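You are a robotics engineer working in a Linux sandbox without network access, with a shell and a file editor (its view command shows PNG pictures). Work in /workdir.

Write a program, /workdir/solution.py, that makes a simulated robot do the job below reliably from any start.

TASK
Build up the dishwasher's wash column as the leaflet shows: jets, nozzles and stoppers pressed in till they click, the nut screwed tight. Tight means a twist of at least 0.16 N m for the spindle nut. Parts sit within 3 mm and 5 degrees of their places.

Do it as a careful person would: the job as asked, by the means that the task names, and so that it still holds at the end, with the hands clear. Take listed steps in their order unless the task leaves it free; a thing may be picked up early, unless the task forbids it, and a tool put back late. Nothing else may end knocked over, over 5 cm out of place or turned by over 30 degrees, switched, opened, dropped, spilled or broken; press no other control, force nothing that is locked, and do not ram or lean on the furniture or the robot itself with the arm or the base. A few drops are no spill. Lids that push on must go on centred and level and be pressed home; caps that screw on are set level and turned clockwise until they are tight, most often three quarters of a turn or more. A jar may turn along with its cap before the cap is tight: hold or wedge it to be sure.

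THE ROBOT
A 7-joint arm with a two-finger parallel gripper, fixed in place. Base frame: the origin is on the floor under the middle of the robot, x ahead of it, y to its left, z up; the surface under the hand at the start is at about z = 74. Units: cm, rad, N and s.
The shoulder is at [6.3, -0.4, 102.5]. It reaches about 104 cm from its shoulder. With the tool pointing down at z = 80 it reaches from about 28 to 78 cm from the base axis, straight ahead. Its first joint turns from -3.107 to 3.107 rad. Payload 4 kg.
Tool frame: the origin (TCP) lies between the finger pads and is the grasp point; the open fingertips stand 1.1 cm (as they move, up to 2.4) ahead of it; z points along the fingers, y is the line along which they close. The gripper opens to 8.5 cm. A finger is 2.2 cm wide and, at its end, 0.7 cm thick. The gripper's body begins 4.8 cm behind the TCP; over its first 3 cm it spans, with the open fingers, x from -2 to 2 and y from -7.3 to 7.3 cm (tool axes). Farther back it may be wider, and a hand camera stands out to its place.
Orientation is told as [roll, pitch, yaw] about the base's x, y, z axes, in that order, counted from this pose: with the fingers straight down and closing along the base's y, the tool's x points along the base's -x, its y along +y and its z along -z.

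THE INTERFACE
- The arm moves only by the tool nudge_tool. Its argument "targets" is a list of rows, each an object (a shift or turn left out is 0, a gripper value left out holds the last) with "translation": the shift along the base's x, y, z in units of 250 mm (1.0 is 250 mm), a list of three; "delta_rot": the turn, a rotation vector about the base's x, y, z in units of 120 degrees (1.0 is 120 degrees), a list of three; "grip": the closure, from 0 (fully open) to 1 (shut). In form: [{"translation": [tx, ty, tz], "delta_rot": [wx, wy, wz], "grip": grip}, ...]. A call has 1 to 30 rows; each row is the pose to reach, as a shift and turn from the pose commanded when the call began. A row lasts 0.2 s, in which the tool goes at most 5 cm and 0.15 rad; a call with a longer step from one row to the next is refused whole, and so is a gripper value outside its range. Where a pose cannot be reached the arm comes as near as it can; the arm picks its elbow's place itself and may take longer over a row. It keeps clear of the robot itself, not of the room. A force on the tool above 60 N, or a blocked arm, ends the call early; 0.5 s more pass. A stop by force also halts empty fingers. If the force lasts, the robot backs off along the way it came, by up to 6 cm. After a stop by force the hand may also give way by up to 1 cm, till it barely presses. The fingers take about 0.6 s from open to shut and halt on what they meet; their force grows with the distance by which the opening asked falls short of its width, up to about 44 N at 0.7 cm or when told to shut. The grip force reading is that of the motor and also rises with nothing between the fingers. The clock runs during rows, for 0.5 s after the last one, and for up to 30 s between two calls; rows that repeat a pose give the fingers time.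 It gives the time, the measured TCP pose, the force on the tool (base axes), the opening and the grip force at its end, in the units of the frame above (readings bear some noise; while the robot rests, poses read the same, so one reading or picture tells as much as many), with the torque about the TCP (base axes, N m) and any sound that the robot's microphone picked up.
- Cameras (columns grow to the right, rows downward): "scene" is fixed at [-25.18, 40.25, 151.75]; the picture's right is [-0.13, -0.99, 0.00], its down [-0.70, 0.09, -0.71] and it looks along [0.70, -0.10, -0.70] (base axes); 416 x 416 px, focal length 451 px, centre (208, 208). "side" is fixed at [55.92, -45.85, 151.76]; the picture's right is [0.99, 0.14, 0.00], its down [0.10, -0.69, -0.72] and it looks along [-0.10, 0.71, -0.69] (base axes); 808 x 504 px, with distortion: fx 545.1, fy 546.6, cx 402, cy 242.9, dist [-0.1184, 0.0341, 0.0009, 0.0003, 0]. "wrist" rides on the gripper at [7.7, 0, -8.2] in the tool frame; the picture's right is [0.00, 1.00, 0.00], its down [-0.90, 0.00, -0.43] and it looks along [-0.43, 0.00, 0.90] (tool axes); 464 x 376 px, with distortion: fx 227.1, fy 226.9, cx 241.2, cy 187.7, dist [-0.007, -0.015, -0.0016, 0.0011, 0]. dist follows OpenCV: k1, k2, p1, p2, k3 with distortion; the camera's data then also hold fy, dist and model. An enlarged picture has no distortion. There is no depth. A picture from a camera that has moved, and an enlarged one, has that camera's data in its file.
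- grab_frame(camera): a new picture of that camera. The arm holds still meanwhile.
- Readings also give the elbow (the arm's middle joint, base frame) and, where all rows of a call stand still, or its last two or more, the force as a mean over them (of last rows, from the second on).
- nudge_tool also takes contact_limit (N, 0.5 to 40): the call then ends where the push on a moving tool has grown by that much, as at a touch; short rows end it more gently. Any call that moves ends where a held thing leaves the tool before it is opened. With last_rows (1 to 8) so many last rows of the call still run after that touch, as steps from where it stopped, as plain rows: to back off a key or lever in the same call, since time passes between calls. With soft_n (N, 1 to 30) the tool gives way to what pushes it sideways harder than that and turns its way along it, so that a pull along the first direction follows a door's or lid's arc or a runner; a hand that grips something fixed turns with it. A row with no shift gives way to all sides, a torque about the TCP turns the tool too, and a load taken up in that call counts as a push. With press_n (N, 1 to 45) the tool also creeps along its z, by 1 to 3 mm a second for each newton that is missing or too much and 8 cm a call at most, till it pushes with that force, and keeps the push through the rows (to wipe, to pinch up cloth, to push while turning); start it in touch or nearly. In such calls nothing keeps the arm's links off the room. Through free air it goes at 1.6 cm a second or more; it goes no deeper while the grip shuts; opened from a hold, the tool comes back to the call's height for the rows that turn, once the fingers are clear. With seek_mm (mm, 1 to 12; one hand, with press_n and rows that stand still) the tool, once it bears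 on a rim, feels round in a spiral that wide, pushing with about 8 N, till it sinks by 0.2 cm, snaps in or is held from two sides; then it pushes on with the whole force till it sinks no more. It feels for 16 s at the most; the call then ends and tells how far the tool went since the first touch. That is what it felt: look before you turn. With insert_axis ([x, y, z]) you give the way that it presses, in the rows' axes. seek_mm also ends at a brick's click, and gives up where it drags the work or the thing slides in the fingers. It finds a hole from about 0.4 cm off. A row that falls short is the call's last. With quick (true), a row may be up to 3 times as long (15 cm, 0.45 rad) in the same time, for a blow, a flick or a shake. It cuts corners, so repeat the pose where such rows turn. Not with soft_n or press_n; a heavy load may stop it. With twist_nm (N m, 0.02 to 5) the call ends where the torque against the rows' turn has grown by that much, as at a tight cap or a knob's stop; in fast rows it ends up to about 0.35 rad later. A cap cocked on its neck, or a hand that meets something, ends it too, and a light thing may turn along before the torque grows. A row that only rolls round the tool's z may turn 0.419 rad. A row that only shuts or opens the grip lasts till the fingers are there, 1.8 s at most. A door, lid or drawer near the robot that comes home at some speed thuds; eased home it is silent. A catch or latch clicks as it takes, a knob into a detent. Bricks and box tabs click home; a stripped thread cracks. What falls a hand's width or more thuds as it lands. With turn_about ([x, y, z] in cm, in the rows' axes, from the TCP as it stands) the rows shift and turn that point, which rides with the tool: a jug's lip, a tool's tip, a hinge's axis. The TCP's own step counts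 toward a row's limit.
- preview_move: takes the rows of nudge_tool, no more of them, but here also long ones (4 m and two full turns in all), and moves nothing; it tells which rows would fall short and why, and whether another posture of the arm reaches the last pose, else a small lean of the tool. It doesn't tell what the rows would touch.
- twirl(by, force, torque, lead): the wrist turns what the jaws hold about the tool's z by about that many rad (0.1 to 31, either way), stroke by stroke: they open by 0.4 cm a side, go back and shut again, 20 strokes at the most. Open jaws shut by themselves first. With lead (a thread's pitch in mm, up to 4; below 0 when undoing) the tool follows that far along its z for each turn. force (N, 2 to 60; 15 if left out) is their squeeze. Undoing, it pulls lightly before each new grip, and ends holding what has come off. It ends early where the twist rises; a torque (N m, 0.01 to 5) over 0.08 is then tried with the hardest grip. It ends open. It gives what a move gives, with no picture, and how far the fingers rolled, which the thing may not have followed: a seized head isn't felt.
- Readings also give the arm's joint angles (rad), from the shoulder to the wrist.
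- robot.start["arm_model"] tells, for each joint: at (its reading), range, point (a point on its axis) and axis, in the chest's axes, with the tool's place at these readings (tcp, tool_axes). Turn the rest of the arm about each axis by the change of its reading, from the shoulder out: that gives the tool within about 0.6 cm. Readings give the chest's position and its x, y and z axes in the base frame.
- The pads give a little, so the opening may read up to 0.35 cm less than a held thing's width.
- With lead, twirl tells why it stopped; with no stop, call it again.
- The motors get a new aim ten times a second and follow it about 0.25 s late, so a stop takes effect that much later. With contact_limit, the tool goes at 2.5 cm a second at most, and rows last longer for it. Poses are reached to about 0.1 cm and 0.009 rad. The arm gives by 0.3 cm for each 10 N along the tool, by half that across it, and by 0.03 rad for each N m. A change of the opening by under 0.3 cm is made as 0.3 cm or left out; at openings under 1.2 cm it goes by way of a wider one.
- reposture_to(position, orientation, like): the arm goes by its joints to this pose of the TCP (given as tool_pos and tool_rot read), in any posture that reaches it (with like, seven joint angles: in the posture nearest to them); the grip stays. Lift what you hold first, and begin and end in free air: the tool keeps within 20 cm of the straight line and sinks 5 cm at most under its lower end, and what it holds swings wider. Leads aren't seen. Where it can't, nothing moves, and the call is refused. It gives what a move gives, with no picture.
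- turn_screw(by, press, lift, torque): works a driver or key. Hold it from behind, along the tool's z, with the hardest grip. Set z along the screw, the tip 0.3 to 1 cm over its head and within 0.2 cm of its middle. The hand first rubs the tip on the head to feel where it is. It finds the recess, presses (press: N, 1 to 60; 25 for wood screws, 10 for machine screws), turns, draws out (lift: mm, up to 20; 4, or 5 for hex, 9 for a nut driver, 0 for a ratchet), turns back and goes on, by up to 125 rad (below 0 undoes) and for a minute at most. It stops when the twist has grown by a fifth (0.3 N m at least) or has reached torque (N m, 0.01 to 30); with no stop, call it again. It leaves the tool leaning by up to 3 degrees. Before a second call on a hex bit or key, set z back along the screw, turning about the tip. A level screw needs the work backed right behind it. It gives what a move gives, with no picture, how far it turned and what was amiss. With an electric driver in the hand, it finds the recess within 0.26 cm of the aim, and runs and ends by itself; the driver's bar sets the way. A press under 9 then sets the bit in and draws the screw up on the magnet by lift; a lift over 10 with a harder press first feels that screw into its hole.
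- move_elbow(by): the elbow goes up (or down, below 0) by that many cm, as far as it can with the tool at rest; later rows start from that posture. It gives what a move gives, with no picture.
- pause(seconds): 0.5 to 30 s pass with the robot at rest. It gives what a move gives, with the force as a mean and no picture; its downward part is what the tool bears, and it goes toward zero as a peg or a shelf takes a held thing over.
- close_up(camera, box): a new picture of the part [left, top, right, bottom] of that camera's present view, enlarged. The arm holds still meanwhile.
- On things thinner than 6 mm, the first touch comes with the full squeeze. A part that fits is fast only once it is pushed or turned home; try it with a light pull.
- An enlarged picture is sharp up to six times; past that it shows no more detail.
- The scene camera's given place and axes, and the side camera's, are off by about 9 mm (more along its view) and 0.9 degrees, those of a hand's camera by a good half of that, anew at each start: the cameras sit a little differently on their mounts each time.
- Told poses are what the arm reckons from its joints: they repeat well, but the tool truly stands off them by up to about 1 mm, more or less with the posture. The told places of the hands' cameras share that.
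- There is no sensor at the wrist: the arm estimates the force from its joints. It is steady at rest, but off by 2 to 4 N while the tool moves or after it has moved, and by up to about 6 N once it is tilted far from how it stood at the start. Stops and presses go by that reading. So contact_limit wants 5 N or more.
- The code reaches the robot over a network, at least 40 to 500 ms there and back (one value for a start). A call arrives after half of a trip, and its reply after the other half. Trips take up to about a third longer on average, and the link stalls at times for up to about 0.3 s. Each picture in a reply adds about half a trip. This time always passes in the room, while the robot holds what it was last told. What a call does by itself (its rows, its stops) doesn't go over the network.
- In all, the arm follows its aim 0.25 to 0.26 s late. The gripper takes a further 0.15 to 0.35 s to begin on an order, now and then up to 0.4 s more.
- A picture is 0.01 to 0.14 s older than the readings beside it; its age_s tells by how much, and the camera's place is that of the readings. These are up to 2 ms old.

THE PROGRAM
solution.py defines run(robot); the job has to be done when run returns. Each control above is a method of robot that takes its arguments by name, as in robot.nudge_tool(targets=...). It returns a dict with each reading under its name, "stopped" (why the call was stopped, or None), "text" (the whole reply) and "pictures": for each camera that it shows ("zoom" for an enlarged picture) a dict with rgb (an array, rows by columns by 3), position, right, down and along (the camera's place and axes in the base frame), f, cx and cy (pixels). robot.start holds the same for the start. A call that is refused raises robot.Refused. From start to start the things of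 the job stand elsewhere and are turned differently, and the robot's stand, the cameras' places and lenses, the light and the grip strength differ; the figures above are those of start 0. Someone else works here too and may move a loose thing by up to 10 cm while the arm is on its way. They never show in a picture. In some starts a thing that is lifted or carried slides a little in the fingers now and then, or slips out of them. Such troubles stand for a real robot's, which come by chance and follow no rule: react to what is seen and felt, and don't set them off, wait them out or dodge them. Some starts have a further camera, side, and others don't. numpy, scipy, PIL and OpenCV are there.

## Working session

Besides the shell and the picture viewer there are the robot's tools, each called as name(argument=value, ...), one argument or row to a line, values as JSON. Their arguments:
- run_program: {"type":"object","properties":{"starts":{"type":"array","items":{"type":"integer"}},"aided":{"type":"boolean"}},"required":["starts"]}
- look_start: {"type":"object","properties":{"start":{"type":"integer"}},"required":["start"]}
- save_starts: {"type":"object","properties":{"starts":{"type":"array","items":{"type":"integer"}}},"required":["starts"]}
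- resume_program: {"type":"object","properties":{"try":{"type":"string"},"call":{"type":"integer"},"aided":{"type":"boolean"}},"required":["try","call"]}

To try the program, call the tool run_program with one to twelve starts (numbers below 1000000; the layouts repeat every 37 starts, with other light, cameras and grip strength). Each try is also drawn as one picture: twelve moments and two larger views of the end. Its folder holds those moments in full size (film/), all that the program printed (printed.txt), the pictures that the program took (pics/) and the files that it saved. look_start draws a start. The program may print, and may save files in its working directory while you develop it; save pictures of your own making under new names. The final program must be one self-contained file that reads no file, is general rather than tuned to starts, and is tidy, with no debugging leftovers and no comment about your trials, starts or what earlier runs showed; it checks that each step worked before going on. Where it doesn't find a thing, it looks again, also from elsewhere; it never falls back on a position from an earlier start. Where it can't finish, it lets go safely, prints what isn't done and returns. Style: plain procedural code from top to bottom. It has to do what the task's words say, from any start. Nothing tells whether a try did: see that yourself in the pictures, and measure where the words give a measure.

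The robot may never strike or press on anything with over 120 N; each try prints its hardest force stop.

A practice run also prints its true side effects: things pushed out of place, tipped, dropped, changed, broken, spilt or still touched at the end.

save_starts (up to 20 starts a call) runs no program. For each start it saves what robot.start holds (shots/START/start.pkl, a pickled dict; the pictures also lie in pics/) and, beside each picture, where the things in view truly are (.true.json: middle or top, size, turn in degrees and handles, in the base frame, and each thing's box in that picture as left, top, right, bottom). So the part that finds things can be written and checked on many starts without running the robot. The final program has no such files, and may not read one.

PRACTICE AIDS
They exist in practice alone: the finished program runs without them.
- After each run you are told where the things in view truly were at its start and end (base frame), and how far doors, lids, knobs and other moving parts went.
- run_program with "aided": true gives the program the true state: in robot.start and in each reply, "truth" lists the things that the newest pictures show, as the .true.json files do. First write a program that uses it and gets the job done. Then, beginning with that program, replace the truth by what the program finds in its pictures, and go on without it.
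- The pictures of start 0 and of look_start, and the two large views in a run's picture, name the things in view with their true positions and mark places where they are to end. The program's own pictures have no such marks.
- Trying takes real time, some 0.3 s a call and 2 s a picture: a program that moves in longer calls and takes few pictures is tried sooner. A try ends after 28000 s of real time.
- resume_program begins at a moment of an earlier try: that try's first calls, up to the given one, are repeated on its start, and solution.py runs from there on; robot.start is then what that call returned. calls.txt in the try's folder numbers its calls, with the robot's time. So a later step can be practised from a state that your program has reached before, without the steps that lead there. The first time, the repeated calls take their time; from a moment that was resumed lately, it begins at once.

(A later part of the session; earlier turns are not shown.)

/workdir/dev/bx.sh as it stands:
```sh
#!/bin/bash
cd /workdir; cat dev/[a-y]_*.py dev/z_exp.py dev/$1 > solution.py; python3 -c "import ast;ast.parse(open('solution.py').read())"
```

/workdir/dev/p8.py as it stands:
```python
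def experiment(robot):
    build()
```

```bash
cd /workdir/dev; cat d_hand.py e_cal.py
```

```text
# ---------------------------------------------------------------- the hand

SHOULDER = np.array([6.0, 0.0, 102.5])
UPPER_ARM, FOREARM, WRIST_TO_TOOL = 42.1, 31.4, 31.0
CAMERA = np.array([7.69, 0.0, -8.2])
FULL_WIDTH, PAD_HALF_WIDTH = 8.5, 1.1
FINGER_BOXES = 7


def tip_reach(width):
    """How far the fingertips stand ahead of the tool point at this opening."""
    return np.interp(width, [0, 1.7, 3.0, 4.3, 6.0, 7.3, 8.5], [2.4, 2.39, 2.32, 2.19, 1.88, 1.55, 1.1])


def hand_boxes(width, link_gap=-1.6):
    """The hand as boxes in the tool frame: pads, fingers, links and palm, then wrist, camera and plug."""
    tip, half = tip_reach(width), width / 2
    boxes = []
    for x, inner, outer, back, front in ((1.1, half, half + 0.75, tip - 3.75, tip), (0.8, half + 0.7, half + 1.45, tip - 3.75, tip - 0.9),
                                         (1.95, max(half + link_gap, 0.1), 6.3 + half / 4, -7.8, tip - 3.6)):
        boxes += [([-x, inner, back], [x, outer, front]), ([-x, -outer, back], [x, -inner, front])]
    boxes += [([-2.0, -4.0, -8.0], [2.0, 4.0, -4.8]), ([-4.0, -4.0, -12.0], [4.0, 4.0, -7.8]), ([-4.7, -4.7, -36.0], [4.7, 4.7, -12.0]),
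              ([4.0, -1.4, -11.2], [10.1, 1.4, -7.5]), ([4.0, -4.6, -16.0], [7.6, 4.6, -11.2]), ([-6.4, -1.6, -13.0], [-4.0, 1.6, -8.4])]
    return np.array(boxes)


def attitude(heading, lean=0.0):
    return turned((heading + np.pi) * UP) @ turned([0, lean, 0]) @ np.diag([-1.0, 1.0, -1.0])


def heading_of(rot):
    return bearing(rot[:, 1]) + np.pi / 2


def lean_of(rot):
    return np.arctan2(rot[:, 2] @ flat(heading_of(rot)), -rot[2, 2])


def azimuth(pos):
    return bearing(pos - SHOULDER)


def polar(radius, angle, z):
    return np.r_[SHOULDER[:2], z] + radius * flat(angle)


def posture(pos, rot):
    """The joint angles for a tool pose with the elbow up, or None beyond the arm's reach."""
    wrist = pos - WRIST_TO_TOOL * rot[:, 2] - SHOULDER
    span = np.linalg.norm(wrist)
    if not UPPER_ARM - FOREARM < span < UPPER_ARM + FOREARM:
        return None
    elbow = np.arccos((span ** 2 - UPPER_ARM ** 2 - FOREARM ** 2) / (2 * UPPER_ARM * FOREARM))
    shoulder = np.arccos(wrist[2] / span) - np.arctan2(FOREARM * np.sin(elbow), UPPER_ARM + FOREARM * np.cos(elbow))
    turn = bearing(wrist)
    forearm = np.sin(shoulder + elbow) * flat(turn) + np.cos(shoulder + elbow) * UP
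    level, hinge = flat(turn + np.pi / 2), unit(np.cross(forearm, rot[:, 2]) + 1e-9)
    return np.array([turn, shoulder, 0.0, elbow, np.arctan2(np.cross(hinge, level) @ forearm, hinge @ level),
                     np.arccos(forearm @ rot[:, 2]), np.arctan2(hinge @ rot[:, 0], -hinge @ rot[:, 1])])


def strain(pos, rot):
    """How near a pose takes the arm to its limits: 0 is easy, and from 1 on it is out of reach.

    The wrist must stay bent wherever the arm puts its elbow, or else it may flip over.
    """
    joints = posture(pos, rot)
    if joints is None:
        return 9.0
    elbow, twist, bend, roll = np.abs(joints[3:])
    least = (np.arccos(unit(pos - WRIST_TO_TOOL * rot[:, 2] - SHOULDER) @ rot[:, 2])
             - np.arctan2(UPPER_ARM * np.sin(elbow), FOREARM + UPPER_ARM * np.cos(elbow)))
    return max(0, (0.8 - elbow) / 0.45, (elbow - 2.1) / 0.35, (twist - 1.6) / 0.6, (0.7 - least) / 0.4, (bend - 1.6) / 0.35, (roll - 2.2) / 0.65)


def act(name, **arguments):
    try:
        reply = getattr(state['robot'], name)(**arguments)
    except state['robot'].Refused as refusal:
        raise Setback(f'{name} was refused: {refusal}') from refusal
    take_readings(reply)
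    return reply


def take_readings(reply):
    if 'tool_pos' in reply:
        state['pos'], state['width'] = reply['tool_pos'] + state['offset'], reply['width']
        state['rot'] = Rotation.from_euler('xyz', reply['tool_rot']).as_matrix() @ np.diag([-1.0, 1.0, -1.0])
        state['aim'], state['reply'] = (state['pos'], state['rot']), reply
    state['heard'] += str(reply.get('heard', ''))


def steps_between(start, end, step, twist):
    """Poses on the straight way from one pose to another, at most step cm and twist rad apart."""
    way, turn = end[0] - start[0], turn_between(start[1], end[1])
    count = int(max(np.linalg.norm(way) / step, np.linalg.norm(turn) / twist)) + 1
    return [(start[0] + share * way, turned(share * turn) @ start[1]) for share in np.arange(1, count + 1) / count]


def follow(path, width=None, **options):
    """Takes the tool through the poses of the path. Returns the last reply."""
    while path:
        pos, rot = state['aim']
        path, rows = steps_between(state['aim'], path[0], 4.9, 0.147) + path[1:], []
        for to_pos, to_rot in path[:30]:
            turn = turn_between(rot, to_rot)
            if np.linalg.norm(turn) > 2.8:
                break
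            rows.append({'translation': ((to_pos - pos) / 25).tolist(), 'delta_rot': (turn / np.radians(120)).tolist()})
            if width is not None:
                rows[-1]['grip'] = float(np.clip(1 - width / FULL_WIDTH, 0, 1))
        reply = act('nudge_tool', targets=rows, **options)
        (pos, rot), path = path[len(rows) - 1], path[len(rows):]
        miss, twist = np.linalg.norm(pos - state['pos']), np.linalg.norm(turn_between(rot, state['rot']))
        if reply['stopped'] or miss > 0.6 or twist > 0.2:
            break
        if miss < 0.13 and twist < 0.013:
            state['aim'] = (pos, rot)
    return reply


def move(pos, rot=None, width=None, step=4.0, **options):
    """Goes straight to a pose, in rows of up to step cm."""
    return follow(steps_between(state['aim'], (pos, state['aim'][1] if rot is None else rot), step, 0.125), width, **options)


def shift(offset, step=4.0, **options):
    return move(state['aim'][0] + offset, None, step=step, **options)


def settle(pos, rot):
    """Goes to a pose and trims what the arm misses of it."""
    move(pos, rot)
    for _ in range(3):
        miss = pos - state['pos']
        if np.abs(miss).max() < 0.055 and np.linalg.norm(turn_between(rot, state['rot'])) < 0.011:
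            break
        if np.abs(miss).max() < 0.1 and np.linalg.norm(turn_between(rot, state['aim'][1])) < 0.1:
            follow([(state['aim'][0] + np.clip(miss, -0.04, 0.04), rot)] * 3)
        else:
            move(pos, rot)
    return np.linalg.norm(pos - state['pos']) < 0.2


def set_width(width):
    return follow([state['aim']], width)


def note_offsets(eye):
    """Works out, from all the places at which the hand's camera was told to be, its place on the hand and the offset of the tool's readings."""
    gap = eye - state['reply']['tool_pos'] - state['rot'] @ CAMERA
    rows = state['equations'] = np.vstack([state['equations'], np.c_[np.eye(3, 2), state['rot'], gap]])
    found = np.linalg.lstsq(rows[:, :5], rows[:, 5], rcond=None)[0]
    state['offset'], state['lens']['pos'] = np.r_[found[:2], 0], CAMERA + found[2:]


def picture_of(point, span):
    """An enlarged picture from the hand's camera, about span cm wide at the point."""
    lens = state['lens']
    view = corrected(dict(lens, told=(state['pos'] + state['rot'] @ lens['pos'], state['rot'] @ lens['rot'])), state['camera error'])
    size = np.array(lens['size'], float)
    half = size / 2 * np.clip(span * lens['f'] / ((point - view['pos']) @ view['rot'][:, 2]) / size[0], 1 / 6, 0.95)
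    middle = np.clip(project(view, point), half, size - half)
    picture = act('close_up', camera='wrist', box=np.r_[middle - half, middle + half].tolist())['pictures']['zoom']
    pos, rot = told_pose(picture)
    state['rot'] = rot @ lens['rot'].T
    note_offsets(pos)
    state['pos'] = pos - state['rot'] @ lens['pos']
    return corrected(dict(picture, told=(pos, rot), hand=(state['pos'], state['rot']), width=state['width'],
                          smooth=cv2.GaussianBlur(picture['rgb'].astype(np.float32), (0, 0), 1.0)), state['camera error'])


def note_lens(picture):
    """Notes how the camera is turned on the hand, and what it sees."""
    state['lens'] = dict(pos=CAMERA, rot=state['rot'].T @ told_pose(picture)[1], f=picture['f'], cx=picture['cx'], cy=picture['cy'],
                         size=picture['rgb'].shape[1::-1])


# ---------------------------------------------------------------- calibration

def pad_edges(view, side):
    """The outline of one open pad's flank, which the hand's camera sees."""
    edges = np.vstack([segment((1.1, side * 4.4, 0.82), (1.1, side * 4.85, 0.82), 0.02)]
                      + [segment((1.1, side * y, 0.65), (1.1, side * y, -1.3), 0.1) for y in (4.435, 4.935)])
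    return placed(edges, *view['hand'])


def solve_camera(pad_views, column_views, pos, yaw):
    """The hand camera's mounting error and the column's pose, from pictures of the pads and of the column.

    The column's height is taken as known. Returns the error, x, y and yaw in one vector, and the share of the edges that they fit.
    """
    guess = np.r_[state['camera error'], pos[:2], yaw]

    def outlines(x):
        column = placed(outline('column', None), np.r_[x[6:8], pos[2]], turned(x[8] * UP))
        return ([(view, pad_edges(view, side), 2.0) for view, side in pad_views]
                + [(view, column, 1.0) for view in column_views])

    def misses(x, marks):
        return np.concatenate([((project(corrected(view, x[:6]), edges[:, :3]) - found) * normals).sum(1) * weight * trust
                               for (view, edges, trust), (found, normals, weight) in zip(outlines(x), marks)] + [x[:3], x[3:6] * 60])

    for index, reach in enumerate((5, 4, 4, 3, 2, 2)):
        marks = []
        for view, edges, trust in outlines(guess):
            view = corrected(view, guess[:6])
            marks.append(snap(view, edges, reach, best_shift(view, edges, view['f'] / (8 if trust > 1 else 15))[0] if index < 2 else 0))
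        result = least_squares(misses, guess, args=(marks,), loss='soft_l1' if index < 2 else 'cauchy', x_scale='jac')
        guess = result.x
    return guess, np.mean(np.abs(result.fun[result.fun != 0]) < 1.2)
```

```bash
cd /workdir/dev; ./bx.sh p8.py
```

```text
(no output)
```

run_program(
  starts=[127,150,152,154,155,156,157,158,159,160,161,163],
)

```text
start 127: the program ran to its end; ended at 1798 s after 891 calls; force stops 0; side effects: none; picture: runs/039_start127/film.png
truly, at the start (base frame, cm): wash column middle [45.8, 33.4, 81.1], turned -48.0 degrees; filter cup middle [37.5, 56.1, 76.1], turned -172.0 degrees; filter cup middle [63.9, 27.4, 76.1], turned 140.0 degrees; drain bung middle [71.1, 25.8, 76.2], turned 51.0 degrees; slip ring middle [22.5, 38.6, 74.8], turned 144.0 degrees; slip ring middle [51.6, 14.1, 74.8], turned -45.0 degrees; spacer bush middle [33.2, 48.1, 75.2], turned -45.0 degrees; wash arm middle [24.4, 58.3, 76.5], turned 45.0 degrees; rinse arm middle [69.7, 13.1, 76.2], turned 45.0 degrees; wash jet middle [14.4, 41.1, 74.8], turned 135.0 degrees; wash jet middle [19.8, 48.0, 75.2], turned -163.0 degrees; wash jet middle [19.7, 71.0, 74.8], turned 96.0 degrees; wash jet middle [31.9, 52.2, 75.2], turned -128.0 degrees; arm stopper middle [36.7, 63.6, 75.5], turned 45.0 degrees; arm stopper middle [20.7, 64.8, 75.0], turned 17.0 degrees; rinse nozzle middle [58.6, 6.9, 75.1], turned 59.0 degrees
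truly, at the end (base frame, cm): wash column middle [45.8, 33.4, 81.1], turned -48.0 degrees; filter cup middle [42.5, 38.7, 76.5], turned -170.0 degrees; filter cup middle [50.7, 29.6, 76.5], turned 145.0 degrees; drain bung middle [42.2, 30.2, 76.6], turned 147.0 degrees; slip ring middle [45.7, 33.4, 86.4], turned 135.0 degrees; slip ring middle [45.7, 33.4, 79.4], turned -39.0 degrees; spacer bush middle [45.7, 33.3, 83.2], turned 119.0 degrees; wash arm middle [45.7, 33.3, 81.1], turned -49.0 degrees; rinse arm middle [45.7, 33.4, 85.0], turned 41.0 degrees; wash jet middle [52.3, 25.9, 81.7], turned -119.0 degrees; wash jet middle [42.3, 37.2, 81.7], turned -165.0 degrees; wash jet middle [49.2, 29.4, 81.7], turned -138.0 degrees; wash jet middle [39.1, 40.8, 81.7], turned -111.0 degrees; arm stopper middle [36.1, 44.2, 81.7], turned 51.0 degrees; arm stopper middle [55.3, 22.5, 81.7], turned -111.0 degrees; rinse nozzle middle [55.5, 42.0, 85.5], turned 117.0 degrees

start 150: the program ran to its end; ended at 2079 s after 1032 calls; force stops 0; side effects: none; picture: runs/039_start150/film.png
truly, at the start (base frame, cm): wash column middle [50.6, 39.4, 81.1], turned 58.0 degrees; filter cup middle [41.5, 53.5, 76.1], turned -12.0 degrees; filter cup middle [67.0, 30.6, 76.1], turned 43.0 degrees; drain bung middle [74.7, 28.5, 76.2], turned -89.0 degrees; slip ring middle [32.7, 51.7, 74.8], turned 144.0 degrees; slip ring middle [66.2, 11.8, 74.8], turned -63.0 degrees; spacer bush middle [40.5, 45.7, 74.8], turned 153.0 degrees; wash arm middle [27.9, 61.9, 76.5], turned 45.0 degrees; rinse arm middle [73.2, 16.6, 76.2], turned 45.0 degrees; wash jet middle [24.9, 45.0, 75.2], turned 67.0 degrees; wash jet middle [18.2, 44.8, 74.8],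 turned -88.0 degrees; wash jet middle [17.1, 68.4, 74.8], turned -135.0 degrees; wash jet middle [26.8, 67.9, 74.8], turned 5.0 degrees; arm stopper middle [27.4, 73.7, 75.0], turned 105.0 degrees; arm stopper middle [41.7, 65.8, 75.6], turned -45.0 degrees; rinse nozzle middle [64.3, 14.5, 75.1], turned -85.0 degrees
truly, at the end (base frame, cm): wash column middle [50.6, 39.4, 81.1], turned 58.0 degrees; filter cup middle [52.9, 45.3, 76.5], turned -35.0 degrees; filter cup middle [46.2, 34.9, 76.5], turned -75.0 degrees; drain bung middle [54.6, 36.8, 76.6], turned 113.0 degrees; slip ring middle [50.6, 39.4, 79.4], turned -147.0 degrees; slip ring middle [50.7, 39.4, 86.4], turned 3.0 degrees; spacer bush middle [50.7, 39.4, 83.2], turned 57.0 degrees; wash arm middle [50.7, 39.4, 81.1], turned 57.0 degrees; rinse arm middle [50.6, 39.5, 85.0], turned -33.0 degrees; wash jet middle [56.0, 47.8, 81.7], turned -16.0 degrees; wash jet middle [47.9, 35.0, 81.7], turned 133.0 degrees; wash jet middle [53.5, 43.8, 81.7], turned 142.0 degrees; wash jet middle [45.3, 31.0, 81.7], turned -178.0 degrees; arm stopper middle [58.5, 51.6, 81.7], turned -129.0 degrees; arm stopper middle [42.8, 27.2, 81.7], turned -151.0 degrees; rinse nozzle middle [56.1, 36.0, 85.5], turned -100.0 degrees

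start 152: the program ran to its end; ended at 1754 s after 861 calls; force stops 0; side effects: none; picture: runs/039_start152/film.png
truly, at the start (base frame, cm): wash column middle [42.2, 37.5, 81.1], turned -62.0 degrees; filter cup middle [33.7, 56.2, 76.1], turned -2.0 degrees; filter cup middle [64.0, 36.1, 76.1], turned 50.0 degrees; drain bung middle [69.3, 29.7, 76.2], turned -45.0 degrees; slip ring middle [20.1, 41.4, 74.8], turned 154.0 degrees; slip ring middle [54.1, 18.6, 74.8], turned -111.0 degrees; spacer bush middle [29.7, 51.6, 75.2], turned -45.0 degrees; wash arm middle [30.9, 72.0, 76.4], turned 43.0 degrees; rinse arm middle [66.1, 16.6, 76.2], turned 45.0 degrees; wash jet middle [10.0, 64.2, 74.8], turned -47.0 degrees; wash jet middle [13.6, 49.7, 75.2], turned 83.0 degrees; wash jet middle [17.3, 69.4, 74.8], turned 73.0 degrees; wash jet middle [21.3, 71.4, 74.8], turned -179.0 degrees; arm stopper middle [12.5, 67.8, 75.0], turned 97.0 degrees; arm stopper middle [34.6, 65.8, 75.6], turned -45.0 degrees; rinse nozzle middle [52.7, 8.8, 75.1], turned 120.0 degrees
truly, at the end (base frame, cm): wash column middle [42.2, 37.5, 81.1], turned -62.0 degrees; filter cup middle [40.4, 43.5, 76.5], turned 78.0 degrees; filter cup middle [46.0, 32.6, 76.5], turned -124.0 degrees; drain bung middle [38.0, 35.4, 76.6], turned -26.0 degrees; slip ring middle [42.2, 37.4, 86.4], turned 156.0 degrees; slip ring middle [42.1, 37.5, 79.4], turned 159.0 degrees; spacer bush middle [42.1, 37.5, 83.2], turned 35.0 degrees; wash arm middle [42.1, 37.5, 81.1], turned -62.0 degrees; rinse arm middle [42.2, 37.4, 85.0], turned 28.0 degrees; wash jet middle [37.5, 46.3, 81.7], turned -159.0 degrees; wash jet middle [44.6, 32.9, 81.7], turned 57.0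 degrees; wash jet middle [39.7, 42.1, 81.7], turned -152.0 degrees; wash jet middle [46.8, 28.6, 81.7], turned -132.0 degrees; arm stopper middle [35.4, 50.3, 81.7], turned 94.0 degrees; arm stopper middle [48.9, 24.6, 81.7], turned 58.0 degrees; rinse nozzle middle [36.4, 34.4, 85.5], turned -79.0 degrees

start 154: the program ran to its end; ended at 1790 s after 917 calls; force stops 0; side effects: none; picture: runs/039_start154/film.png
truly, at the start (base frame, cm): wash column middle [50.8, 36.9, 81.1], turned -48.0 degrees; filter cup middle [45.3, 60.1, 76.1], turned -45.0 degrees; filter cup middle [71.6, 36.6, 76.1], turned 50.0 degrees; drain bung middle [74.7, 24.3, 76.2], turned -89.0 degrees; slip ring middle [34.4, 53.0, 74.8], turned 156.0 degrees; slip ring middle [70.3, 0.3, 74.4], turned 70.0 degrees; spacer bush middle [38.6, 45.4, 74.8], turned 156.0 degrees; wash arm middle [27.9, 61.9, 76.5], turned 45.0 degrees; rinse arm middle [73.2, 16.6, 76.2], turned 45.0 degrees; wash jet middle [29.9, 48.9, 75.2], turned 84.0 degrees; wash jet middle [26.4, 54.5, 75.2], turned 177.0 degrees; wash jet middle [30.0, 58.3, 75.2], turned 0.0 degrees; wash jet middle [39.5, 59.6, 75.2], turned 82.0 degrees; arm stopper middle [25.8, 74.2, 75.0], turned 4.0 degrees; arm stopper middle [23.8, 69.6, 75.0], turned 50.0 degrees; rinse nozzle middle [58.8, 19.0, 75.1], turned 109.0 degrees
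truly, at the end (base frame, cm): wash column middle [50.8, 36.9, 81.1], turned -48.0 degrees; filter cup middle [47.6, 42.4, 76.5], turned -91.0 degrees; filter cup middle [56.0, 33.2, 76.5], turned 83.0 degrees; drain bung middle [47.4, 33.8, 76.6], turned -79.0 degrees; slip ring middle [50.8, 37.0, 79.4], turned 17.0 degrees; slip ring middle [50.8, 36.9, 86.4], turned -164.0 degrees; spacer bush middle [50.9, 37.0, 83.2], turned 152.0 degrees; wash arm middle [50.9, 37.0, 81.1], turned 132.0 degrees; rinse arm middle [50.8, 37.0, 85.0], turned -138.0 degrees; wash jet middle [47.4, 40.8, 81.7], turned 4.0 degrees; wash jet middle [57.6, 29.5, 81.7], turned -93.0 degrees; wash jet middle [54.3, 33.1, 81.7], turned 26.0 degrees; wash jet middle [44.2, 44.4, 81.7], turned 30.0 degrees; arm stopper middle [41.2, 47.7, 81.7], turned -129.0 degrees; arm stopper middle [60.6, 26.2, 81.7], turned 162.0 degrees; rinse nozzle middle [45.9, 32.6, 85.5], turned -16.0 degrees

start 155: the program ran to its end; ended at 1779 s after 1023 calls; force stops 0; side effects: none; picture: runs/039_start155/film.png
truly, at the start (base frame, cm): wash column middle [51.0, 30.4, 81.1], turned -38.0 degrees; filter cup middle [45.5, 51.7, 76.1], turned 155.0 degrees; filter cup middle [73.3, 30.0, 76.1], turned -107.0 degrees; drain bung middle [76.4, 22.6, 76.2], turned -45.0 degrees; slip ring middle [32.0, 36.3, 74.8], turned 134.0 degrees; slip ring middle [55.7, 7.6, 74.8], turned -98.0 degrees; spacer bush middle [42.6, 41.0, 74.8], turned 103.0 degrees; wash arm middle [27.9, 54.8, 76.5], turned 45.0 degrees; rinse arm middle [73.2, 9.5, 76.2], turned 45.0 degrees; wash jet middle [29.5, 49.4, 75.5], turned 145.0 degrees; wash jet middle [16.6, 50.7, 74.8], turned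 11.0 degrees; wash jet middle [34.2, 46.6, 75.2], turned 36.0 degrees; wash jet middle [30.9, 65.3, 74.8], turned -54.0 degrees; arm stopper middle [34.9, 55.5, 75.4], turned 77.0 degrees; arm stopper middle [41.7, 58.7, 75.6], turned -45.0 degrees; rinse nozzle middle [62.0, 11.8, 75.1], turned 177.0 degrees
truly, at the end (base frame, cm): wash column middle [51.0, 30.4, 81.1], turned -38.0 degrees; filter cup middle [56.6, 27.5, 76.5], turned 97.0 degrees; filter cup middle [46.8, 35.2, 76.5], turned -157.0 degrees; drain bung middle [48.1, 26.8, 76.6], turned -9.0 degrees; slip ring middle [51.0, 30.4, 79.4], turned 23.0 degrees; slip ring middle [51.0, 30.4, 86.4], turned -78.0 degrees; spacer bush middle [51.0, 30.4, 83.2], turned -49.0 degrees; wash arm middle [51.1, 30.4, 81.1], turned -38.0 degrees; rinse arm middle [51.0, 30.4, 85.0], turned 51.0 degrees; wash jet middle [43.2, 36.6, 81.7], turned -7.0 degrees; wash jet middle [55.1, 27.2, 81.7], turned -125.0 degrees; wash jet middle [58.9, 24.2, 81.7], turned -108.0 degrees; wash jet middle [47.0, 33.6, 81.7], turned -78.0 degrees; arm stopper middle [62.5, 21.5, 81.7], turned -37.0 degrees; arm stopper middle [39.7, 39.4, 81.7], turned 7.0 degrees; rinse nozzle middle [42.9, 20.2, 85.5], turned -13.0 degrees

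start 156: the program ran to its end; ended at 1495 s after 839 calls; force stops 0; side effects: none; picture: runs/039_start156/film.png
truly, at the start (base frame, cm): wash column middle [42.7, 30.8, 81.1], turned 145.0 degrees; filter cup middle [41.7, 56.6, 76.1], turned -45.0 degrees; filter cup middle [66.6, 29.9, 76.1], turned -78.0 degrees; drain bung middle [71.6, 21.1, 76.2], turned 149.0 degrees; slip ring middle [26.6, 41.7, 74.8], turned -115.0 degrees; slip ring middle [51.6, 14.2, 74.8], turned -45.0 degrees; spacer bush middle [33.2, 48.1, 75.2], turned -45.0 degrees; wash arm middle [24.4, 58.3, 76.5], turned 45.0 degrees; rinse arm middle [69.6, 13.1, 76.2], turned 45.0 degrees; wash jet middle [8.0, 45.9, 74.8], turned -65.0 degrees; wash jet middle [21.2, 40.0, 75.2], turned 59.0 degrees; wash jet middle [22.3, 64.8, 75.1], turned 136.0 degrees; wash jet middle [17.3, 64.9, 74.8], turned -12.0 degrees; arm stopper middle [30.2, 59.2, 75.4], turned 48.0 degrees; arm stopper middle [37.1, 65.1, 75.4], turned 141.0 degrees; rinse nozzle middle [63.9, 12.2, 75.1], turned 154.0 degrees
truly, at the end (base frame, cm): wash column middle [42.7, 30.8, 81.1], turned 145.0 degrees; filter cup middle [47.1, 26.3, 76.5], turned -58.0 degrees; filter cup middle [36.9, 33.4, 76.5], turned 125.0 degrees; drain bung middle [45.4, 34.6, 76.6], turned 43.0 degrees; slip ring middle [42.8, 30.8, 86.4], turned -55.0 degrees; slip ring middle [42.7, 30.8, 79.4], turned -73.0 degrees; spacer bush middle [42.7, 30.8, 83.2], turned -163.0 degrees; wash arm middle [42.7, 30.8, 81.1], turned -35.0 degrees; rinse arm middle [42.8, 30.8, 85.0], turned 55.0 degrees; wash jet middle [46.9, 27.8, 81.7], turned -124.0 degrees; wash jet middle [38.4, 33.8, 81.7], turned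 69.0 degrees; wash jet middle [34.5, 36.5, 81.7], turned -114.0 degrees; wash jet middle [50.9, 25.1, 81.7], turned -87.0 degrees; arm stopper middle [30.8, 39.1, 81.7], turned 178.0 degrees; arm stopper middle [54.6, 22.5, 81.7], turned 75.0 degrees; rinse nozzle middle [46.5, 36.1, 85.5], turned 117.0 degrees

start 157: the program ran to its end; ended at 1670 s after 963 calls; force stops 0; side effects: none; picture: runs/039_start157/film.png
truly, at the start (base frame, cm): wash column middle [40.9, 28.9, 81.1], turned -85.0 degrees; filter cup middle [33.5, 49.7, 76.1], turned -140.0 degrees; filter cup middle [64.3, 28.7, 76.1], turned 12.0 degrees; drain bung middle [63.9, 18.8, 76.2], turned 54.0 degrees; slip ring middle [18.9, 35.6, 74.8], turned 167.0 degrees; slip ring middle [52.5, 11.3, 74.8], turned -50.0 degrees; spacer bush middle [24.2, 41.0, 75.2], turned -25.0 degrees; wash arm middle [20.8, 54.8, 76.5], turned 45.0 degrees; rinse arm middle [66.1, 9.6, 76.2], turned 45.0 degrees; wash jet middle [10.3, 51.8, 75.1], turned 122.0 degrees; wash jet middle [14.2, 31.2, 74.8], turned -81.0 degrees; wash jet middle [31.1, 54.9, 75.7], turned 148.0 degrees; wash jet middle [25.3, 53.7, 75.2], turned 109.0 degrees; arm stopper middle [18.1, 65.5, 75.0], turned 40.0 degrees; arm stopper middle [22.3, 68.7, 75.0], turned 50.0 degrees; rinse nozzle middle [52.9, 0.3, 75.1], turned -167.0 degrees
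truly, at the end (base frame, cm): wash column middle [40.9, 28.9, 81.1], turned -85.0 degrees; filter cup middle [41.6, 35.1, 76.5], turned 126.0 degrees; filter cup middle [42.5, 22.8, 76.5], turned 175.0 degrees; drain bung middle [36.2, 28.5, 76.6], turned 164.0 degrees; slip ring middle [40.9, 28.8, 86.4], turned 133.0 degrees; slip ring middle [40.8, 28.9, 79.4], turned -126.0 degrees; spacer bush middle [40.8, 28.9, 83.2], turned -54.0 degrees; wash arm middle [40.8, 28.9, 81.1], turned 94.0 degrees; rinse arm middle [40.8, 28.8, 85.0], turned 4.0 degrees; wash jet middle [41.2, 23.7, 81.7], turned 7.0 degrees; wash jet middle [41.6, 18.9, 81.7], turned -75.0 degrees; wash jet middle [40.4, 34.1, 81.7], turned -167.0 degrees; wash jet middle [40.1, 38.9, 81.7], turned 148.0 degrees; arm stopper middle [39.7, 43.4, 81.7], turned 34.0 degrees; arm stopper middle [41.9, 14.5, 81.7], turned -152.0 degrees; rinse nozzle middle [34.4, 28.3, 85.5], turned 83.0 degrees

start 158: the program ran to its end; ended at 1418 s after 891 calls; force stops 0; side effects: none; picture: runs/039_start158/film.png
truly, at the start (base frame, cm): wash column middle [53.3, 28.2, 81.1], turned 12.0 degrees; filter cup middle [52.3, 53.1, 76.1], turned -45.0 degrees; filter cup middle [74.2, 23.9, 76.1], turned -113.0 degrees; drain bung middle [80.5, 21.9, 76.2], turned 156.0 degrees; slip ring middle [37.6, 34.9, 74.8], turned 4.0 degrees; slip ring middle [60.7, 9.9, 74.8], turned 15.0 degrees; spacer bush middle [46.0, 46.3, 75.2], turned -70.0 degrees; wash arm middle [35.0, 54.8, 76.5], turned 45.0 degrees; rinse arm middle [80.3, 9.6, 76.2], turned 45.0 degrees; wash jet middle [37.1, 41.7, 75.2], turned 147.0 degrees; wash jet middle [24.6, 37.8, 74.8], turned 152.0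 degrees; wash jet middle [34.1, 65.0, 74.8], turned -63.0 degrees; wash jet middle [41.7, 51.6, 75.7], turned -45.0 degrees; arm stopper middle [28.6, 62.0, 75.0], turned 53.0 degrees; arm stopper middle [48.8, 58.7, 75.6], turned -45.0 degrees; rinse nozzle middle [67.3, 16.0, 75.1], turned -38.0 degrees
truly, at the end (base frame, cm): wash column middle [53.3, 28.2, 81.1], turned 12.0 degrees; filter cup middle [59.1, 30.6, 76.5], turned 96.0 degrees; filter cup middle [46.9, 28.1, 76.5], turned -166.0 degrees; drain bung middle [54.3, 23.7, 76.6], turned -62.0 degrees; slip ring middle [53.4, 28.2, 86.4], turned -39.0 degrees; slip ring middle [53.3, 28.2, 79.4], turned -32.0 degrees; spacer bush middle [53.4, 28.2, 83.2], turned 172.0 degrees; wash arm middle [53.3, 28.2, 81.1], turned 11.0 degrees; rinse arm middle [53.4, 28.2, 85.0], turned -77.0 degrees; wash jet middle [63.1, 30.2, 81.7], turned -98.0 degrees; wash jet middle [43.5, 26.2, 81.7], turned 64.0 degrees; wash jet middle [58.4, 29.2, 81.7], turned 128.0 degrees; wash jet middle [48.2, 27.2, 81.7], turned -104.0 degrees; arm stopper middle [39.1, 25.3, 81.7], turned 50.0 degrees; arm stopper middle [67.5, 31.1, 81.7], turned -113.0 degrees; rinse nozzle middle [56.2, 15.6, 85.5], turned -33.0 degrees

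start 159: the program ran to its end; ended at 1785 s after 979 calls; force stops 0; side effects: none; picture: runs/039_start159/film.png
truly, at the start (base frame, cm): wash column middle [49.3, 38.3, 81.1], turned 87.0 degrees; filter cup middle [43.1, 55.5, 76.1], turned -20.0 degrees; filter cup middle [69.0, 34.1, 76.1], turned -156.0 degrees; drain bung middle [73.0, 26.9, 76.2], turned 28.0 degrees; slip ring middle [29.5, 45.1, 74.8], turned -33.0 degrees; slip ring middle [53.0, 16.1, 74.8], turned 71.0 degrees; spacer bush middle [38.4, 50.6, 75.2], turned 139.0 degrees; wash arm middle [27.9, 61.9, 76.5], turned 45.0 degrees; rinse arm middle [73.2, 16.6, 76.2], turned 45.0 degrees; wash jet middle [24.0, 48.1, 75.7], turned -45.0 degrees; wash jet middle [27.1, 54.2, 75.2], turned 0.0 degrees; wash jet middle [32.1, 61.0, 75.2], turned 113.0 degrees; wash jet middle [35.9, 55.9, 75.2], turned 32.0 degrees; arm stopper middle [29.5, 57.1, 75.4], turned -151.0 degrees; arm stopper middle [20.6, 69.3, 75.0], turned 68.0 degrees; rinse nozzle middle [59.0, 8.8, 75.1], turned 34.0 degrees
truly, at the end (base frame, cm): wash column middle [49.3, 38.3, 81.1], turned 87.0 degrees; filter cup middle [48.5, 44.6, 76.5], turned -2.0 degrees; filter cup middle [47.7, 32.2, 76.5], turned 34.0 degrees; drain bung middle [54.1, 38.0, 76.6], turned 175.0 degrees; slip ring middle [49.3, 38.3, 86.4], turned -71.0 degrees; slip ring middle [49.4, 38.3, 79.4], turned 73.0 degrees; spacer bush middle [49.4, 38.3, 83.2], turned 69.0 degrees; wash arm middle [49.4, 38.3, 81.1], turned 86.0 degrees; rinse arm middle [49.3, 38.3, 85.0], turned -3.0 degrees; wash jet middle [49.0, 33.1, 81.7], turned 175.0 degrees; wash jet middle [48.7, 28.3, 81.7], turned -20.0 degrees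; wash jet middle [50.0, 48.3, 81.7], turned 140.0 degrees; wash jet middle [49.7, 43.5, 81.7], turned 141.0 degrees; arm stopper middle [48.5, 23.8, 81.7], turned 112.0 degrees; arm stopper middle [50.3, 52.8, 81.7], turned 46.0 degrees; rinse nozzle middle [55.8, 38.0, 85.5], turned -90.0 degrees

start 160: the program ran to its end; ended at 850 s after 467 calls; force stops 0; side effects: none; picture: runs/039_start160/film.png
truly, at the start (base frame, cm): wash column middle [58.7, 30.5, 81.1], turned -43.0 degrees; filter cup middle [49.4, 47.2, 76.1], turned -82.0 degrees; filter cup middle [94.9, 26.2, 75.7], turned -5.0 degrees; drain bung middle [83.4, 22.6, 76.2], turned -45.0 degrees; slip ring middle [36.7, 35.9, 74.8], turned 36.0 degrees; slip ring middle [62.3, 7.1, 74.8], turned -125.0 degrees; spacer bush middle [43.8, 44.5, 75.2], turned -45.0 degrees; wash arm middle [35.0, 54.8, 76.5], turned 45.0 degrees; rinse arm middle [80.3, 9.5, 76.2], turned 45.0 degrees; wash jet middle [37.1, 41.8, 75.2], turned -98.0 degrees; wash jet middle [31.6, 37.8, 75.2], turned 146.0 degrees; wash jet middle [26.2, 59.2, 74.8], turned 61.0 degrees; wash jet middle [29.6, 64.4, 74.8], turned 159.0 degrees; arm stopper middle [44.4, 57.3, 75.5], turned -68.0 degrees; arm stopper middle [42.1, 48.8, 75.4], turned 123.0 degrees; rinse nozzle middle [74.5, 9.0, 75.1], turned 140.0 degrees
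truly, at the end (base frame, cm): wash column middle [58.7, 30.5, 81.1], turned -43.0 degrees; filter cup middle [64.0, 27.2, 76.5], turned 156.0 degrees; filter cup middle [94.9, 26.2, 75.7], turned -5.0 degrees; drain bung middle [55.5, 27.0, 76.6], turned 27.0 degrees; slip ring middle [36.7, 35.9, 74.8], turned 36.0 degrees; slip ring middle [62.3, 7.1, 74.8], turned -125.0 degrees; spacer bush middle [43.8, 44.5, 75.2], turned -45.0 degrees; wash arm middle [35.0, 54.8, 76.5], turned 45.0 degrees; rinse arm middle [80.3, 9.5, 76.2], turned 45.0 degrees; wash jet middle [37.6, 41.6, 75.2], turned -15.0 degrees; wash jet middle [31.5, 38.3, 75.2], turned 105.0 degrees; wash jet middle [26.2, 59.2, 74.8], turned 61.0 degrees; wash jet middle [29.6, 64.4, 74.8], turned 159.0 degrees; arm stopper middle [44.4, 57.3, 75.5], turned -68.0 degrees; arm stopper middle [42.1, 48.8, 75.4], turned 123.0 degrees; rinse nozzle middle [70.4, 5.2, 75.1], turned 140.0 degrees
ows, **options)
  File "solution.py", line 1975, in g
    if after: after(r, *a, **k)
              ~~~~~^^^^^^^^^^^^
  File "solution.py", line 1986, in _act
    if state['calls'] > state.get('limit', 9999): state['limit'] = 99999; raise KeyError('too many calls')
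                                                                          ^^^^^^^^^^^^^^^^^^^^^^^^^^^^^^^^
KeyError: 'too many calls'

start 161: the program ran to its end; ended at 1604 s after 953 calls; force stops 0; side effects: none; picture: runs/039_start161/film.png
truly, at the start (base frame, cm): wash column middle [51.3, 25.8, 81.1], turned -45.0 degrees; filter cup middle [40.2, 41.4, 76.1], turned -17.0 degrees; filter cup middle [71.4, 19.8, 76.1], turned -45.0 degrees; drain bung middle [76.6, 16.7, 76.2], turned -57.0 degrees; slip ring middle [29.0, 29.7, 74.8], turned -45.0 degrees; slip ring middle [54.6, 1.6, 74.8], turned 93.0 degrees; spacer bush middle [37.6, 24.0, 74.8], turned -119.0 degrees; wash arm middle [27.9, 47.7, 76.5], turned 45.0 degrees; rinse arm middle [73.2, 2.5, 76.2], turned 45.0 degrees; wash jet middle [25.9, 31.7, 75.2], turned 55.0 degrees; wash jet middle [15.6, 42.1, 75.1], turned 107.0 degrees; wash jet middle [23.5, 59.0, 74.8], turned 122.0 degrees; wash jet middle [24.7, 53.1, 74.8], turned 109.0 degrees; arm stopper middle [19.8, 56.1, 75.0], turned -45.0 degrees; arm stopper middle [44.5, 51.6, 75.4], turned -118.0 degrees; rinse nozzle middle [64.5, -1.6, 75.1], turned -147.0 degrees
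truly, at the end (base frame, cm): wash column middle [51.3, 25.8, 81.1], turned -45.0 degrees; filter cup middle [56.5, 22.4, 76.5], turned -41.0 degrees; filter cup middle [47.8, 31.1, 76.5], turned 52.0 degrees; drain bung middle [47.9, 22.6, 76.6], turned -39.0 degrees; slip ring middle [51.3, 25.8, 86.4], turned -82.0 degrees; slip ring middle [51.2, 25.8, 79.4], turned -139.0 degrees; spacer bush middle [51.2, 25.8, 83.2], turned -7.0 degrees; wash arm middle [51.2, 25.8, 81.1], turned 135.0 degrees; rinse arm middle [51.3, 25.8, 85.0], turned 46.0 degrees; wash jet middle [58.3, 18.7, 81.7], turned -57.0 degrees; wash jet middle [54.9, 22.1, 81.7], turned -101.0 degrees; wash jet middle [44.1, 32.8, 81.7], turned 62.0 degrees; wash jet middle [47.5, 29.5, 81.7], turned 164.0 degrees; arm stopper middle [61.5, 15.6, 81.7], turned 165.0 degrees; arm stopper middle [40.9, 36.0, 81.7], turned 94.0 degrees; rinse nozzle middle [55.8, 30.4, 85.5], turned 97.0 degrees

start 163: the program ran to its end; ended at 2091 s after 977 calls; force stops 0; side effects: none; picture: runs/039_start163/film.png
truly, at the start (base frame, cm): wash column middle [41.9, 23.6, 81.1], turned 120.0 degrees; filter cup middle [41.7, 51.5, 76.1], turned -55.0 degrees; filter cup middle [63.6, 21.8, 76.1], turned -120.0 degrees; drain bung middle [67.9, 15.7, 76.2], turned 173.0 degrees; slip ring middle [25.4, 33.2, 74.8], turned -45.0 degrees; slip ring middle [51.6, 7.1, 74.8], turned -45.0 degrees; spacer bush middle [30.7, 36.1, 75.2], turned 43.0 degrees; wash arm middle [24.4, 51.3, 76.5], turned 45.0 degrees; rinse arm middle [69.6, 6.0, 76.2], turned 45.0 degrees; wash jet middle [23.1, 35.2, 75.2], turned -88.0 degrees; wash jet middle [12.9, 36.8, 74.8], turned 65.0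 degrees; wash jet middle [16.0, 56.4, 74.8], turned 87.0 degrees; wash jet middle [32.4, 44.6, 75.2], turned 75.0 degrees; arm stopper middle [34.6, 51.6, 75.6], turned -45.0 degrees; arm stopper middle [27.6, 62.4, 75.0], turned -115.0 degrees; rinse nozzle middle [52.4, 0.3, 75.2], turned 77.0 degrees
truly, at the end (base frame, cm): wash column middle [41.9, 23.6, 81.1], turned 120.0 degrees; filter cup middle [37.8, 28.3, 76.5], turned 45.0 degrees; filter cup middle [44.0, 17.7, 76.5], turned -138.0 degrees; drain bung middle [46.0, 26.0, 76.6], turned -158.0 degrees; slip ring middle [41.9, 23.5, 86.4], turned -47.0 degrees; slip ring middle [41.8, 23.6, 79.4], turned 156.0 degrees; spacer bush middle [41.9, 23.6, 83.2], turned 9.0 degrees; wash arm middle [41.8, 23.6, 81.1], turned -60.0 degrees; rinse arm middle [41.9, 23.5, 85.0], turned 30.0 degrees; wash jet middle [39.2, 28.1, 81.7], turned -21.0 degrees; wash jet middle [44.5, 19.1, 81.7], turned 26.0 degrees; wash jet middle [46.9, 14.9, 81.7], turned 31.0 degrees; wash jet middle [36.8, 32.2, 81.7], turned 67.0 degrees; arm stopper middle [49.1, 11.0, 81.7], turned 44.0 degrees; arm stopper middle [34.5, 36.1, 81.7], turned 134.0 degrees; rinse nozzle middle [30.7, 17.0, 85.6], turned 169.0 degrees
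```

```bash
cd /workdir/dev; for d in ../runs/039*; do echo $d $(tail -1 $d/out.txt | cut -c1-150) $(grep -c SETBACK $d/out.txt); done; cut -c1-220 ../runs/039_start160/out.txt | head -150
```

```text
../runs/039_start127 1795 889 DONE 5
../runs/039_start150 2075 1030 DONE 2
../runs/039_start152 1750 859 DONE 3
../runs/039_start154 1787 915 DONE 7
../runs/039_start155 1777 1021 DONE 6
../runs/039_start156 1492 837 DONE 2
../runs/039_start157 1668 961 DONE 1
../runs/039_start158 1416 889 DONE 3
../runs/039_start159 1783 977 DONE 5
../runs/039_start160 0
../runs/039_start161 1602 951 DONE 3
../runs/039_start163 2087 975 DONE 3
   94  70    .calibrate 5 p [61.13, 22.33, 79.38] F [-0.9, 0.1, 1.6] w 0.00 28.30 stop stopped in row 24: the force on the tool changed b 
   98  72    .calibrate 5 p [61.16, 22.36, 79.37] F [-1.9, 0.0, 1.8] w 0.00 28.60 stop stopped in row 7: the force on the tool changed by 
  101  74 cal True [-0.38  0.09 -0.01 -0.    0.    0.  ] [58.61 30.39 76.97] [-0.    0.   -0.01] [-0.05 -0.05  0.  ]
  140  88   identify jet [31.61 37.79 75.07] share 0.92 [31.48 37.75 75.18] [ 0.97  0.25 -0.01] #40
  146  92   identify jet [26.01 58.99 75.07] share 0.90 [26.06 59.13 74.81] [-0.76 -0.65  0.  ] #42
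  152  96   identify jet [37.01 41.79 75.07] share 0.93 [37.02 41.71 75.17] [ 0.27  0.96 -0.  ] #44
  159 101   identify jet [29.61 64.19 75.07] share 0.96 [29.51 64.35 74.87] [ 0.94 -0.35  0.  ] #46
  164 105   identify stopper [42.01 48.79 75.07] share 0.95 [42.05 48.73 75.45] [-0.  0.  1.] #48
  170 109   identify stopper [44.21 57.39 75.07] share 0.89 [44.3  57.22 75.51] [-0.11  0.1   0.99] #50
  179 114   identify bung [83.41 22.59 76.97] share 0.88 [83.36 22.58 76.18] [ 0. -0.  1.] #52
  186 118   identify ring [62.21  7.19 74.67] share 0.94 [62.21  7.06 74.79] [0.01 0.   1.  ] #54
  193 122   identify ring [36.61 35.79 74.67] share 0.92 [36.62 35.77 74.77] [0. 0. 1.] #56
  198 126   identify bush [43.61 44.39 75.07] share 0.91 [43.76 44.47 75.21] [0. 0. 1.] #58
  207 130   identify nozzle [65.81  3.19 75.07] share 0.93 [65.63  3.33 75.11] [ 0.83 -0.55 -0.01] #60
  212 134   identify nozzle [74.21  8.59 75.07] share 0.95 [74.42  8.85 75.22] [-0.55 -0.84  0.01] #62
  218 138   identify nozzle [78.81 20.39 75.07] share 0.96 [78.87 20.48 75.1 ] [-0.18 -0.98 -0.  ] #64
  223 142   identify nozzle [73.61 12.79 75.07] share 0.93 [73.45 12.69 75.71] [ 0.01 -0.01  1.  ] #66
  230 146   identify cup [94.21 25.99 75.97] share 0.68 [94.81 26.24 75.63] [ 0.01 -0.    1.  ] #68
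  240 150   identify cup [49.21 47.19 75.97] share 0.67 [49.27 47.2  76.13] [0. 0. 1.] #70
  249 154   identify cup [69.21 17.99 75.97] share 0.16 [70.28 18.7  75.01] [ 0.04 -0.    1.  ] #72
  258 158   identify cup [91.81 24.79 75.97] share 0.34 [92.45 24.06 76.45] [-0.71 -0.71  0.05] #74
  268 163   identify nut [69.81 18.19 75.02] share 0.68 [69.93 18.34 75.07] [0.01 0.   1.  ] #76
  268 163 MOUNT bung
  268 163   > search
  268 163   plan bung seat [83.36 22.58 76.17] tilt 0 lean 20 20 head -1 w 2.60 4.00 cost 0.73 0.09 short 0.05 
  275 166     fit refit_loose bung share 0.89 d [ 0.   -0.01 -0.08] turn [-0. -0.  0.] #78
  281 171     held d [-0.18  0.    0.23] y 0.01 -0 [0.54, 0.55] #79
  283 172    taken w 2.44 held [-0.67  0.    2.54] lean 20 [0.57, 0.54, 0.55] #79
  283 172   seat [ 0.  -4.7  0. ] lean 20 head 59 short 0.00
  292 176     held d [-0.08  0.    0.1 ] y -0.00 -0 [0.49, 0.51] #80
  298 179    .feel_in 7 p [55.49, 26.71, 79.6] F [-0.5, 1.0, 2.1] w 2.44 36.70 stop stopped in row 4: the force on the tool changed by 
  298 179    fed h 0.01 sag 0.00 
  302 183     fit sits bung share 0.98 d [-0.01 -0.07 -0.1 ] turn [ 1.  0. -0.] #81
  302 183     fit sits bung share 0.98 d [-0.01 -0.07 -0.1 ] turn [ 1.  0. -0.] #81
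  302 183     fit sits bung share 0.98 d [-0.01 -0.06 -1.04] turn [ 1.  0. -0.] #81
  302 183     fit sits bung share 0.82 d [-0.01 -0.06 -0.94] turn [-3.  0. -0.] #81
  302 183    sits True
  302 183 MOUNT cup
  302 183   > search
  302 183   plan cup seat [49.27 47.2  76.07] tilt 0 lean 0 -0 head 73 w 4.30 5.70 cost 0.11 0.04 short 0.15 
  307 186     fit refit_loose cup share 0.70 d [ 0.02  0.01 -0.02] turn [ 1. -0. -0.] #83
  316 192     held d [ 0.03  0.   -0.03] y 0.00 -0 [0.64, 0.62] #84
  318 193    taken w 4.28 held [0.   0.   4.29] lean -1 [0.53, 0.64, 0.62] #84
  318 193   seat [ 6.2  1.2 -2.2] lean -1 head -28 short 0.10
  325 197     held d [ 0.01  0.   -0.01] y -0.01 -0 [0.6, 0.6] #85
  331 200    fed h 0.15 sag 0.00 
  335 204     fit sits cup share 0.64 d [-0.01 -0.05  0.1 ] turn [-1.  0. -0.] #86
  335 204     fit sits cup share 0.63 d [-0.01 -0.05  0.1 ] turn [-1. -0. -0.] #86
  335 204     fit sits cup share 0.46 d [ 0.13 -0.04 -0.6 ] turn [-1. -4. -0.] #86
  335 204     fit sits cup share 0.46 d [ 0.16  0.05 -0.41] turn [ 0.  0. -0.] #86
  335 204    sits True
  335 204 MOUNT cup
  335 204   > search
  391 238   identify cup [94.21 25.99 75.97] share 0.65 [94.87 26.2  75.6 ] [-0. -0.  1.] #107
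  400 243   identify cup [91.81 25.19 75.97] share 0.15 [91.73 24.99 76.49] [0.03 0.01 1.  ] #109
  410 248   identify cup [78.41 46.39 75.97] share 0.22 [78.03 48.17 74.21] [-0.71 -0.7  -0.01] #111
  419 253   identify cup [88.41  4.79 75.97] share 0.22 [89.28  4.67 76.51] [-0.05  0.    1.  ] #113
  434 258   identify cup [95.41 26.39 76.42] share 0.69 [94.79 26.19 75.71] [ 0.01 -0.    1.  ] #115
  442 262   identify cup [56.41 39.39 76.42] share 0.27 [56.61 39.77 76.52] [-0.68 -0.73 -0.02] #117
  450 266   identify cup [87.61 41.59 76.42] share 0.10 [87.11 40.28 76.21] [ 0.02 -0.06  1.  ] #119
  465 271   identify cup [ 35.81 -29.21  76.42] share 0.22 [ 36.6  -28.52  75.49] [-0.99  0.   -0.11] #121
  516 311   identify cup [62.81 55.59 75.97] share 0.20 [63.67 54.99 69.42] [0.49 0.82 0.29] #145
  523 315   identify cup [57.01 59.79 75.97] share 0.13 [57.14 60.31 77.24] [0.01 0.03 1.  ] #147
  530 319   identify cup [25.61 57.19 75.97] share 0.17 [27.56 56.6  77.61] [-0.7  -0.71 -0.04] #149
  548 325   identify cup [88.41  4.59 75.97] share 0.31 [89.05  5.   76.31] [ 0.73 -0.69  0.01] #151
  559 329   identify cup [70.21 49.19 75.97] share 0.36 [71.71 49.98 76.13] [0.21 0.97 0.12] #153
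  568 333   identify cup [31.01 41.19 75.97] share 0.21 [31.7  41.54 75.42] [ 0.71 -0.71 -0.04] #155
  577 337   identify cup [68.61 -3.01 75.97] share 0.23 [70.   -2.58 74.42] [-0.71 -0.7  -0.08] #157
  588 341   identify cup [56.61 39.59 76.42] share 0.15 [55.72 39.77 73.9 ] [-0.73  0.68 -0.07] #159
  598 346   identify cup [69.01 -2.61 76.42] share 0.27 [70.42 -2.34 76.04] [0.71 0.7  0.05] #161
  609 351   identify cup [ 23.01 -30.41  76.42] share 0.16 [ 22.02 -30.18  79.07] [ 0.02 -1.   -0.01] #163
  625 357   identify cup [68.21 29.19 76.42] share 0.32 [68.27 29.2  76.23] [-0.67 -0.74 -0.01] #165
  632 361   identify cup [61.61 21.39 76.42] share 0.29 [61.89 21.01 78.24] [ 0.67 -0.62 -0.42] #167
  644 366   identify cup [66.61 53.59 76.42] share 0.30 [67.93 54.9  76.66] [-0.48 -0.87 -0.12] #169
  652 370   identify cup [63.21 56.19 76.42] share 0.20 [64.23 57.3  76.41] [-0.04 -0.07  1.  ] #171
  721 416   identify cup [94.21 25.99 75.97] share 0.70 [94.79 26.18 75.69] [ 0.01 -0.01  1.  ] #197
  729 420   identify cup [91.21 25.19 75.97] share 0.25 [91.68 24.58 76.71] [-0.71 -0.71  0.04] #199
  737 425   identify cup [88.61  4.99 75.97] share 0.34 [89.09  4.99 76.25] [-0.74  0.67  0.  ] #201
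  747 429   identify cup [78.61 46.59 75.97] share 0.23 [78.48 47.3  74.84] [-0.75 -0.65  0.12] #203
  755 433   identify cup [93.01  9.79 75.97] share 0.33 [92.5   8.52 77.61] [-0.7   0.7  -0.09] #205
  769 438   identify cup [46.81 57.79 75.97] share 0.27 [48.13 57.9  75.65] [ 0.7  -0.71 -0.  ] #207
  786 443   identify cup [98.01  2.99 75.97] share 0.14 [99.65  3.4  75.92] [-0.05 -0.01  1.  ] #209
  801 448   identify cup [29.01 62.99 75.97] share 0.14 [29.29 63.16 72.99] [-0.05  0.06  1.  ] #211
  816 453   identify cup [87.41 18.59 75.97] share 0.22 [88.46 19.18 75.58] [ 0.71  0.71 -0.02] #213
  825 457   identify cup [55.61 39.39 75.97] share 0.28 [55.72 39.86 75.49] [-0.74  0.68 -0.  ] #215
  840 462   identify cup [ 96.01 -14.21  75.97] share 0.04 [ 97.99 -15.47  74.34] [0.   0.11 0.99] #217
  849 465 ENDED Traceback (most recent call last):
  File "solution.py", line 2037, in run
    experiment(robot)
    ~~~~~~~~~~^^^^^^^
  File "solution.py", line 2062, in experiment
    build()
    ~~~~~^^
  File "solution.py", line 1905, in build
    mount(kind)
    ~~~~~^^^^^^
  File "solution.py", line 1974, in g
    r = f(*a, **k)
  File "solution.py", line 1847, in mount
    fetch(kind)
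    ~~~~~^^^^^^
  File "solution.py", line 1822, in fetch
    search(kind)
    ~~~~~~^^^^^^
  File "solution.py", line 1974, in g
    r = f(*a, **k)
  File "solution.py", line 1481, in search
    find_in(views, kind, fallen, tries)
    ~~~~~~~^^^^^^^^^^^^^^^^^^^^^^^^^^^^
  File "solution.py", line 1068, in find_in
    thing = examine(kind, place, yaw, views)
  File "solution.py", line 1974, in g
    r = f(*a, **k)
  File "solution.py", line 1044, in examine
    close += [look_at(place, 20 if kind in ARM else 9, close[0])] if close[0] else []
              ~~~~~~~^^^^^^^^^^^^^^^^^^^^^^^^^^^^^^^^^^^^^^^^^^^
  File "solution.py", line 1010, in look_at
    travel(*min(options, key=lambda option: option[0])[1:], None if state['held'] else FULL_WIDTH)
    ~~~~~~^^^^^^^^^^^^^^^^^^^^^^^^^^^^^^^^^^^^^^^^^^^^^^^^^^^^^^^^^^^^^^^^^^^^^^^^^^^^^^^^^^^^^^^^
  File "solution.py", line 1974, in g
    r = f(*a, **k)
  File "solution.py", line 747, in travel
    expect(follow(steps, width))
           ~~~~~~^^^^^^^^^^^^^^
  File "solution.py", line 422, in follow
    reply = act('nudge_tool', targets=rows, **options)
  File "solution.py", line 1975, in g
    if after: after(r, *a, **k)
              ~~~~~^^^^^^^^^^^^
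  File "solution.py", line 1986, in _act
    if state['calls'] > state.get('limit', 9999): state['limit'] = 99999; raise KeyError('too many calls')
                                                                          ^^^^^^^^^^^^^^^^^^^^^^^^^^^^^^^^
KeyError: 'too many calls'
```

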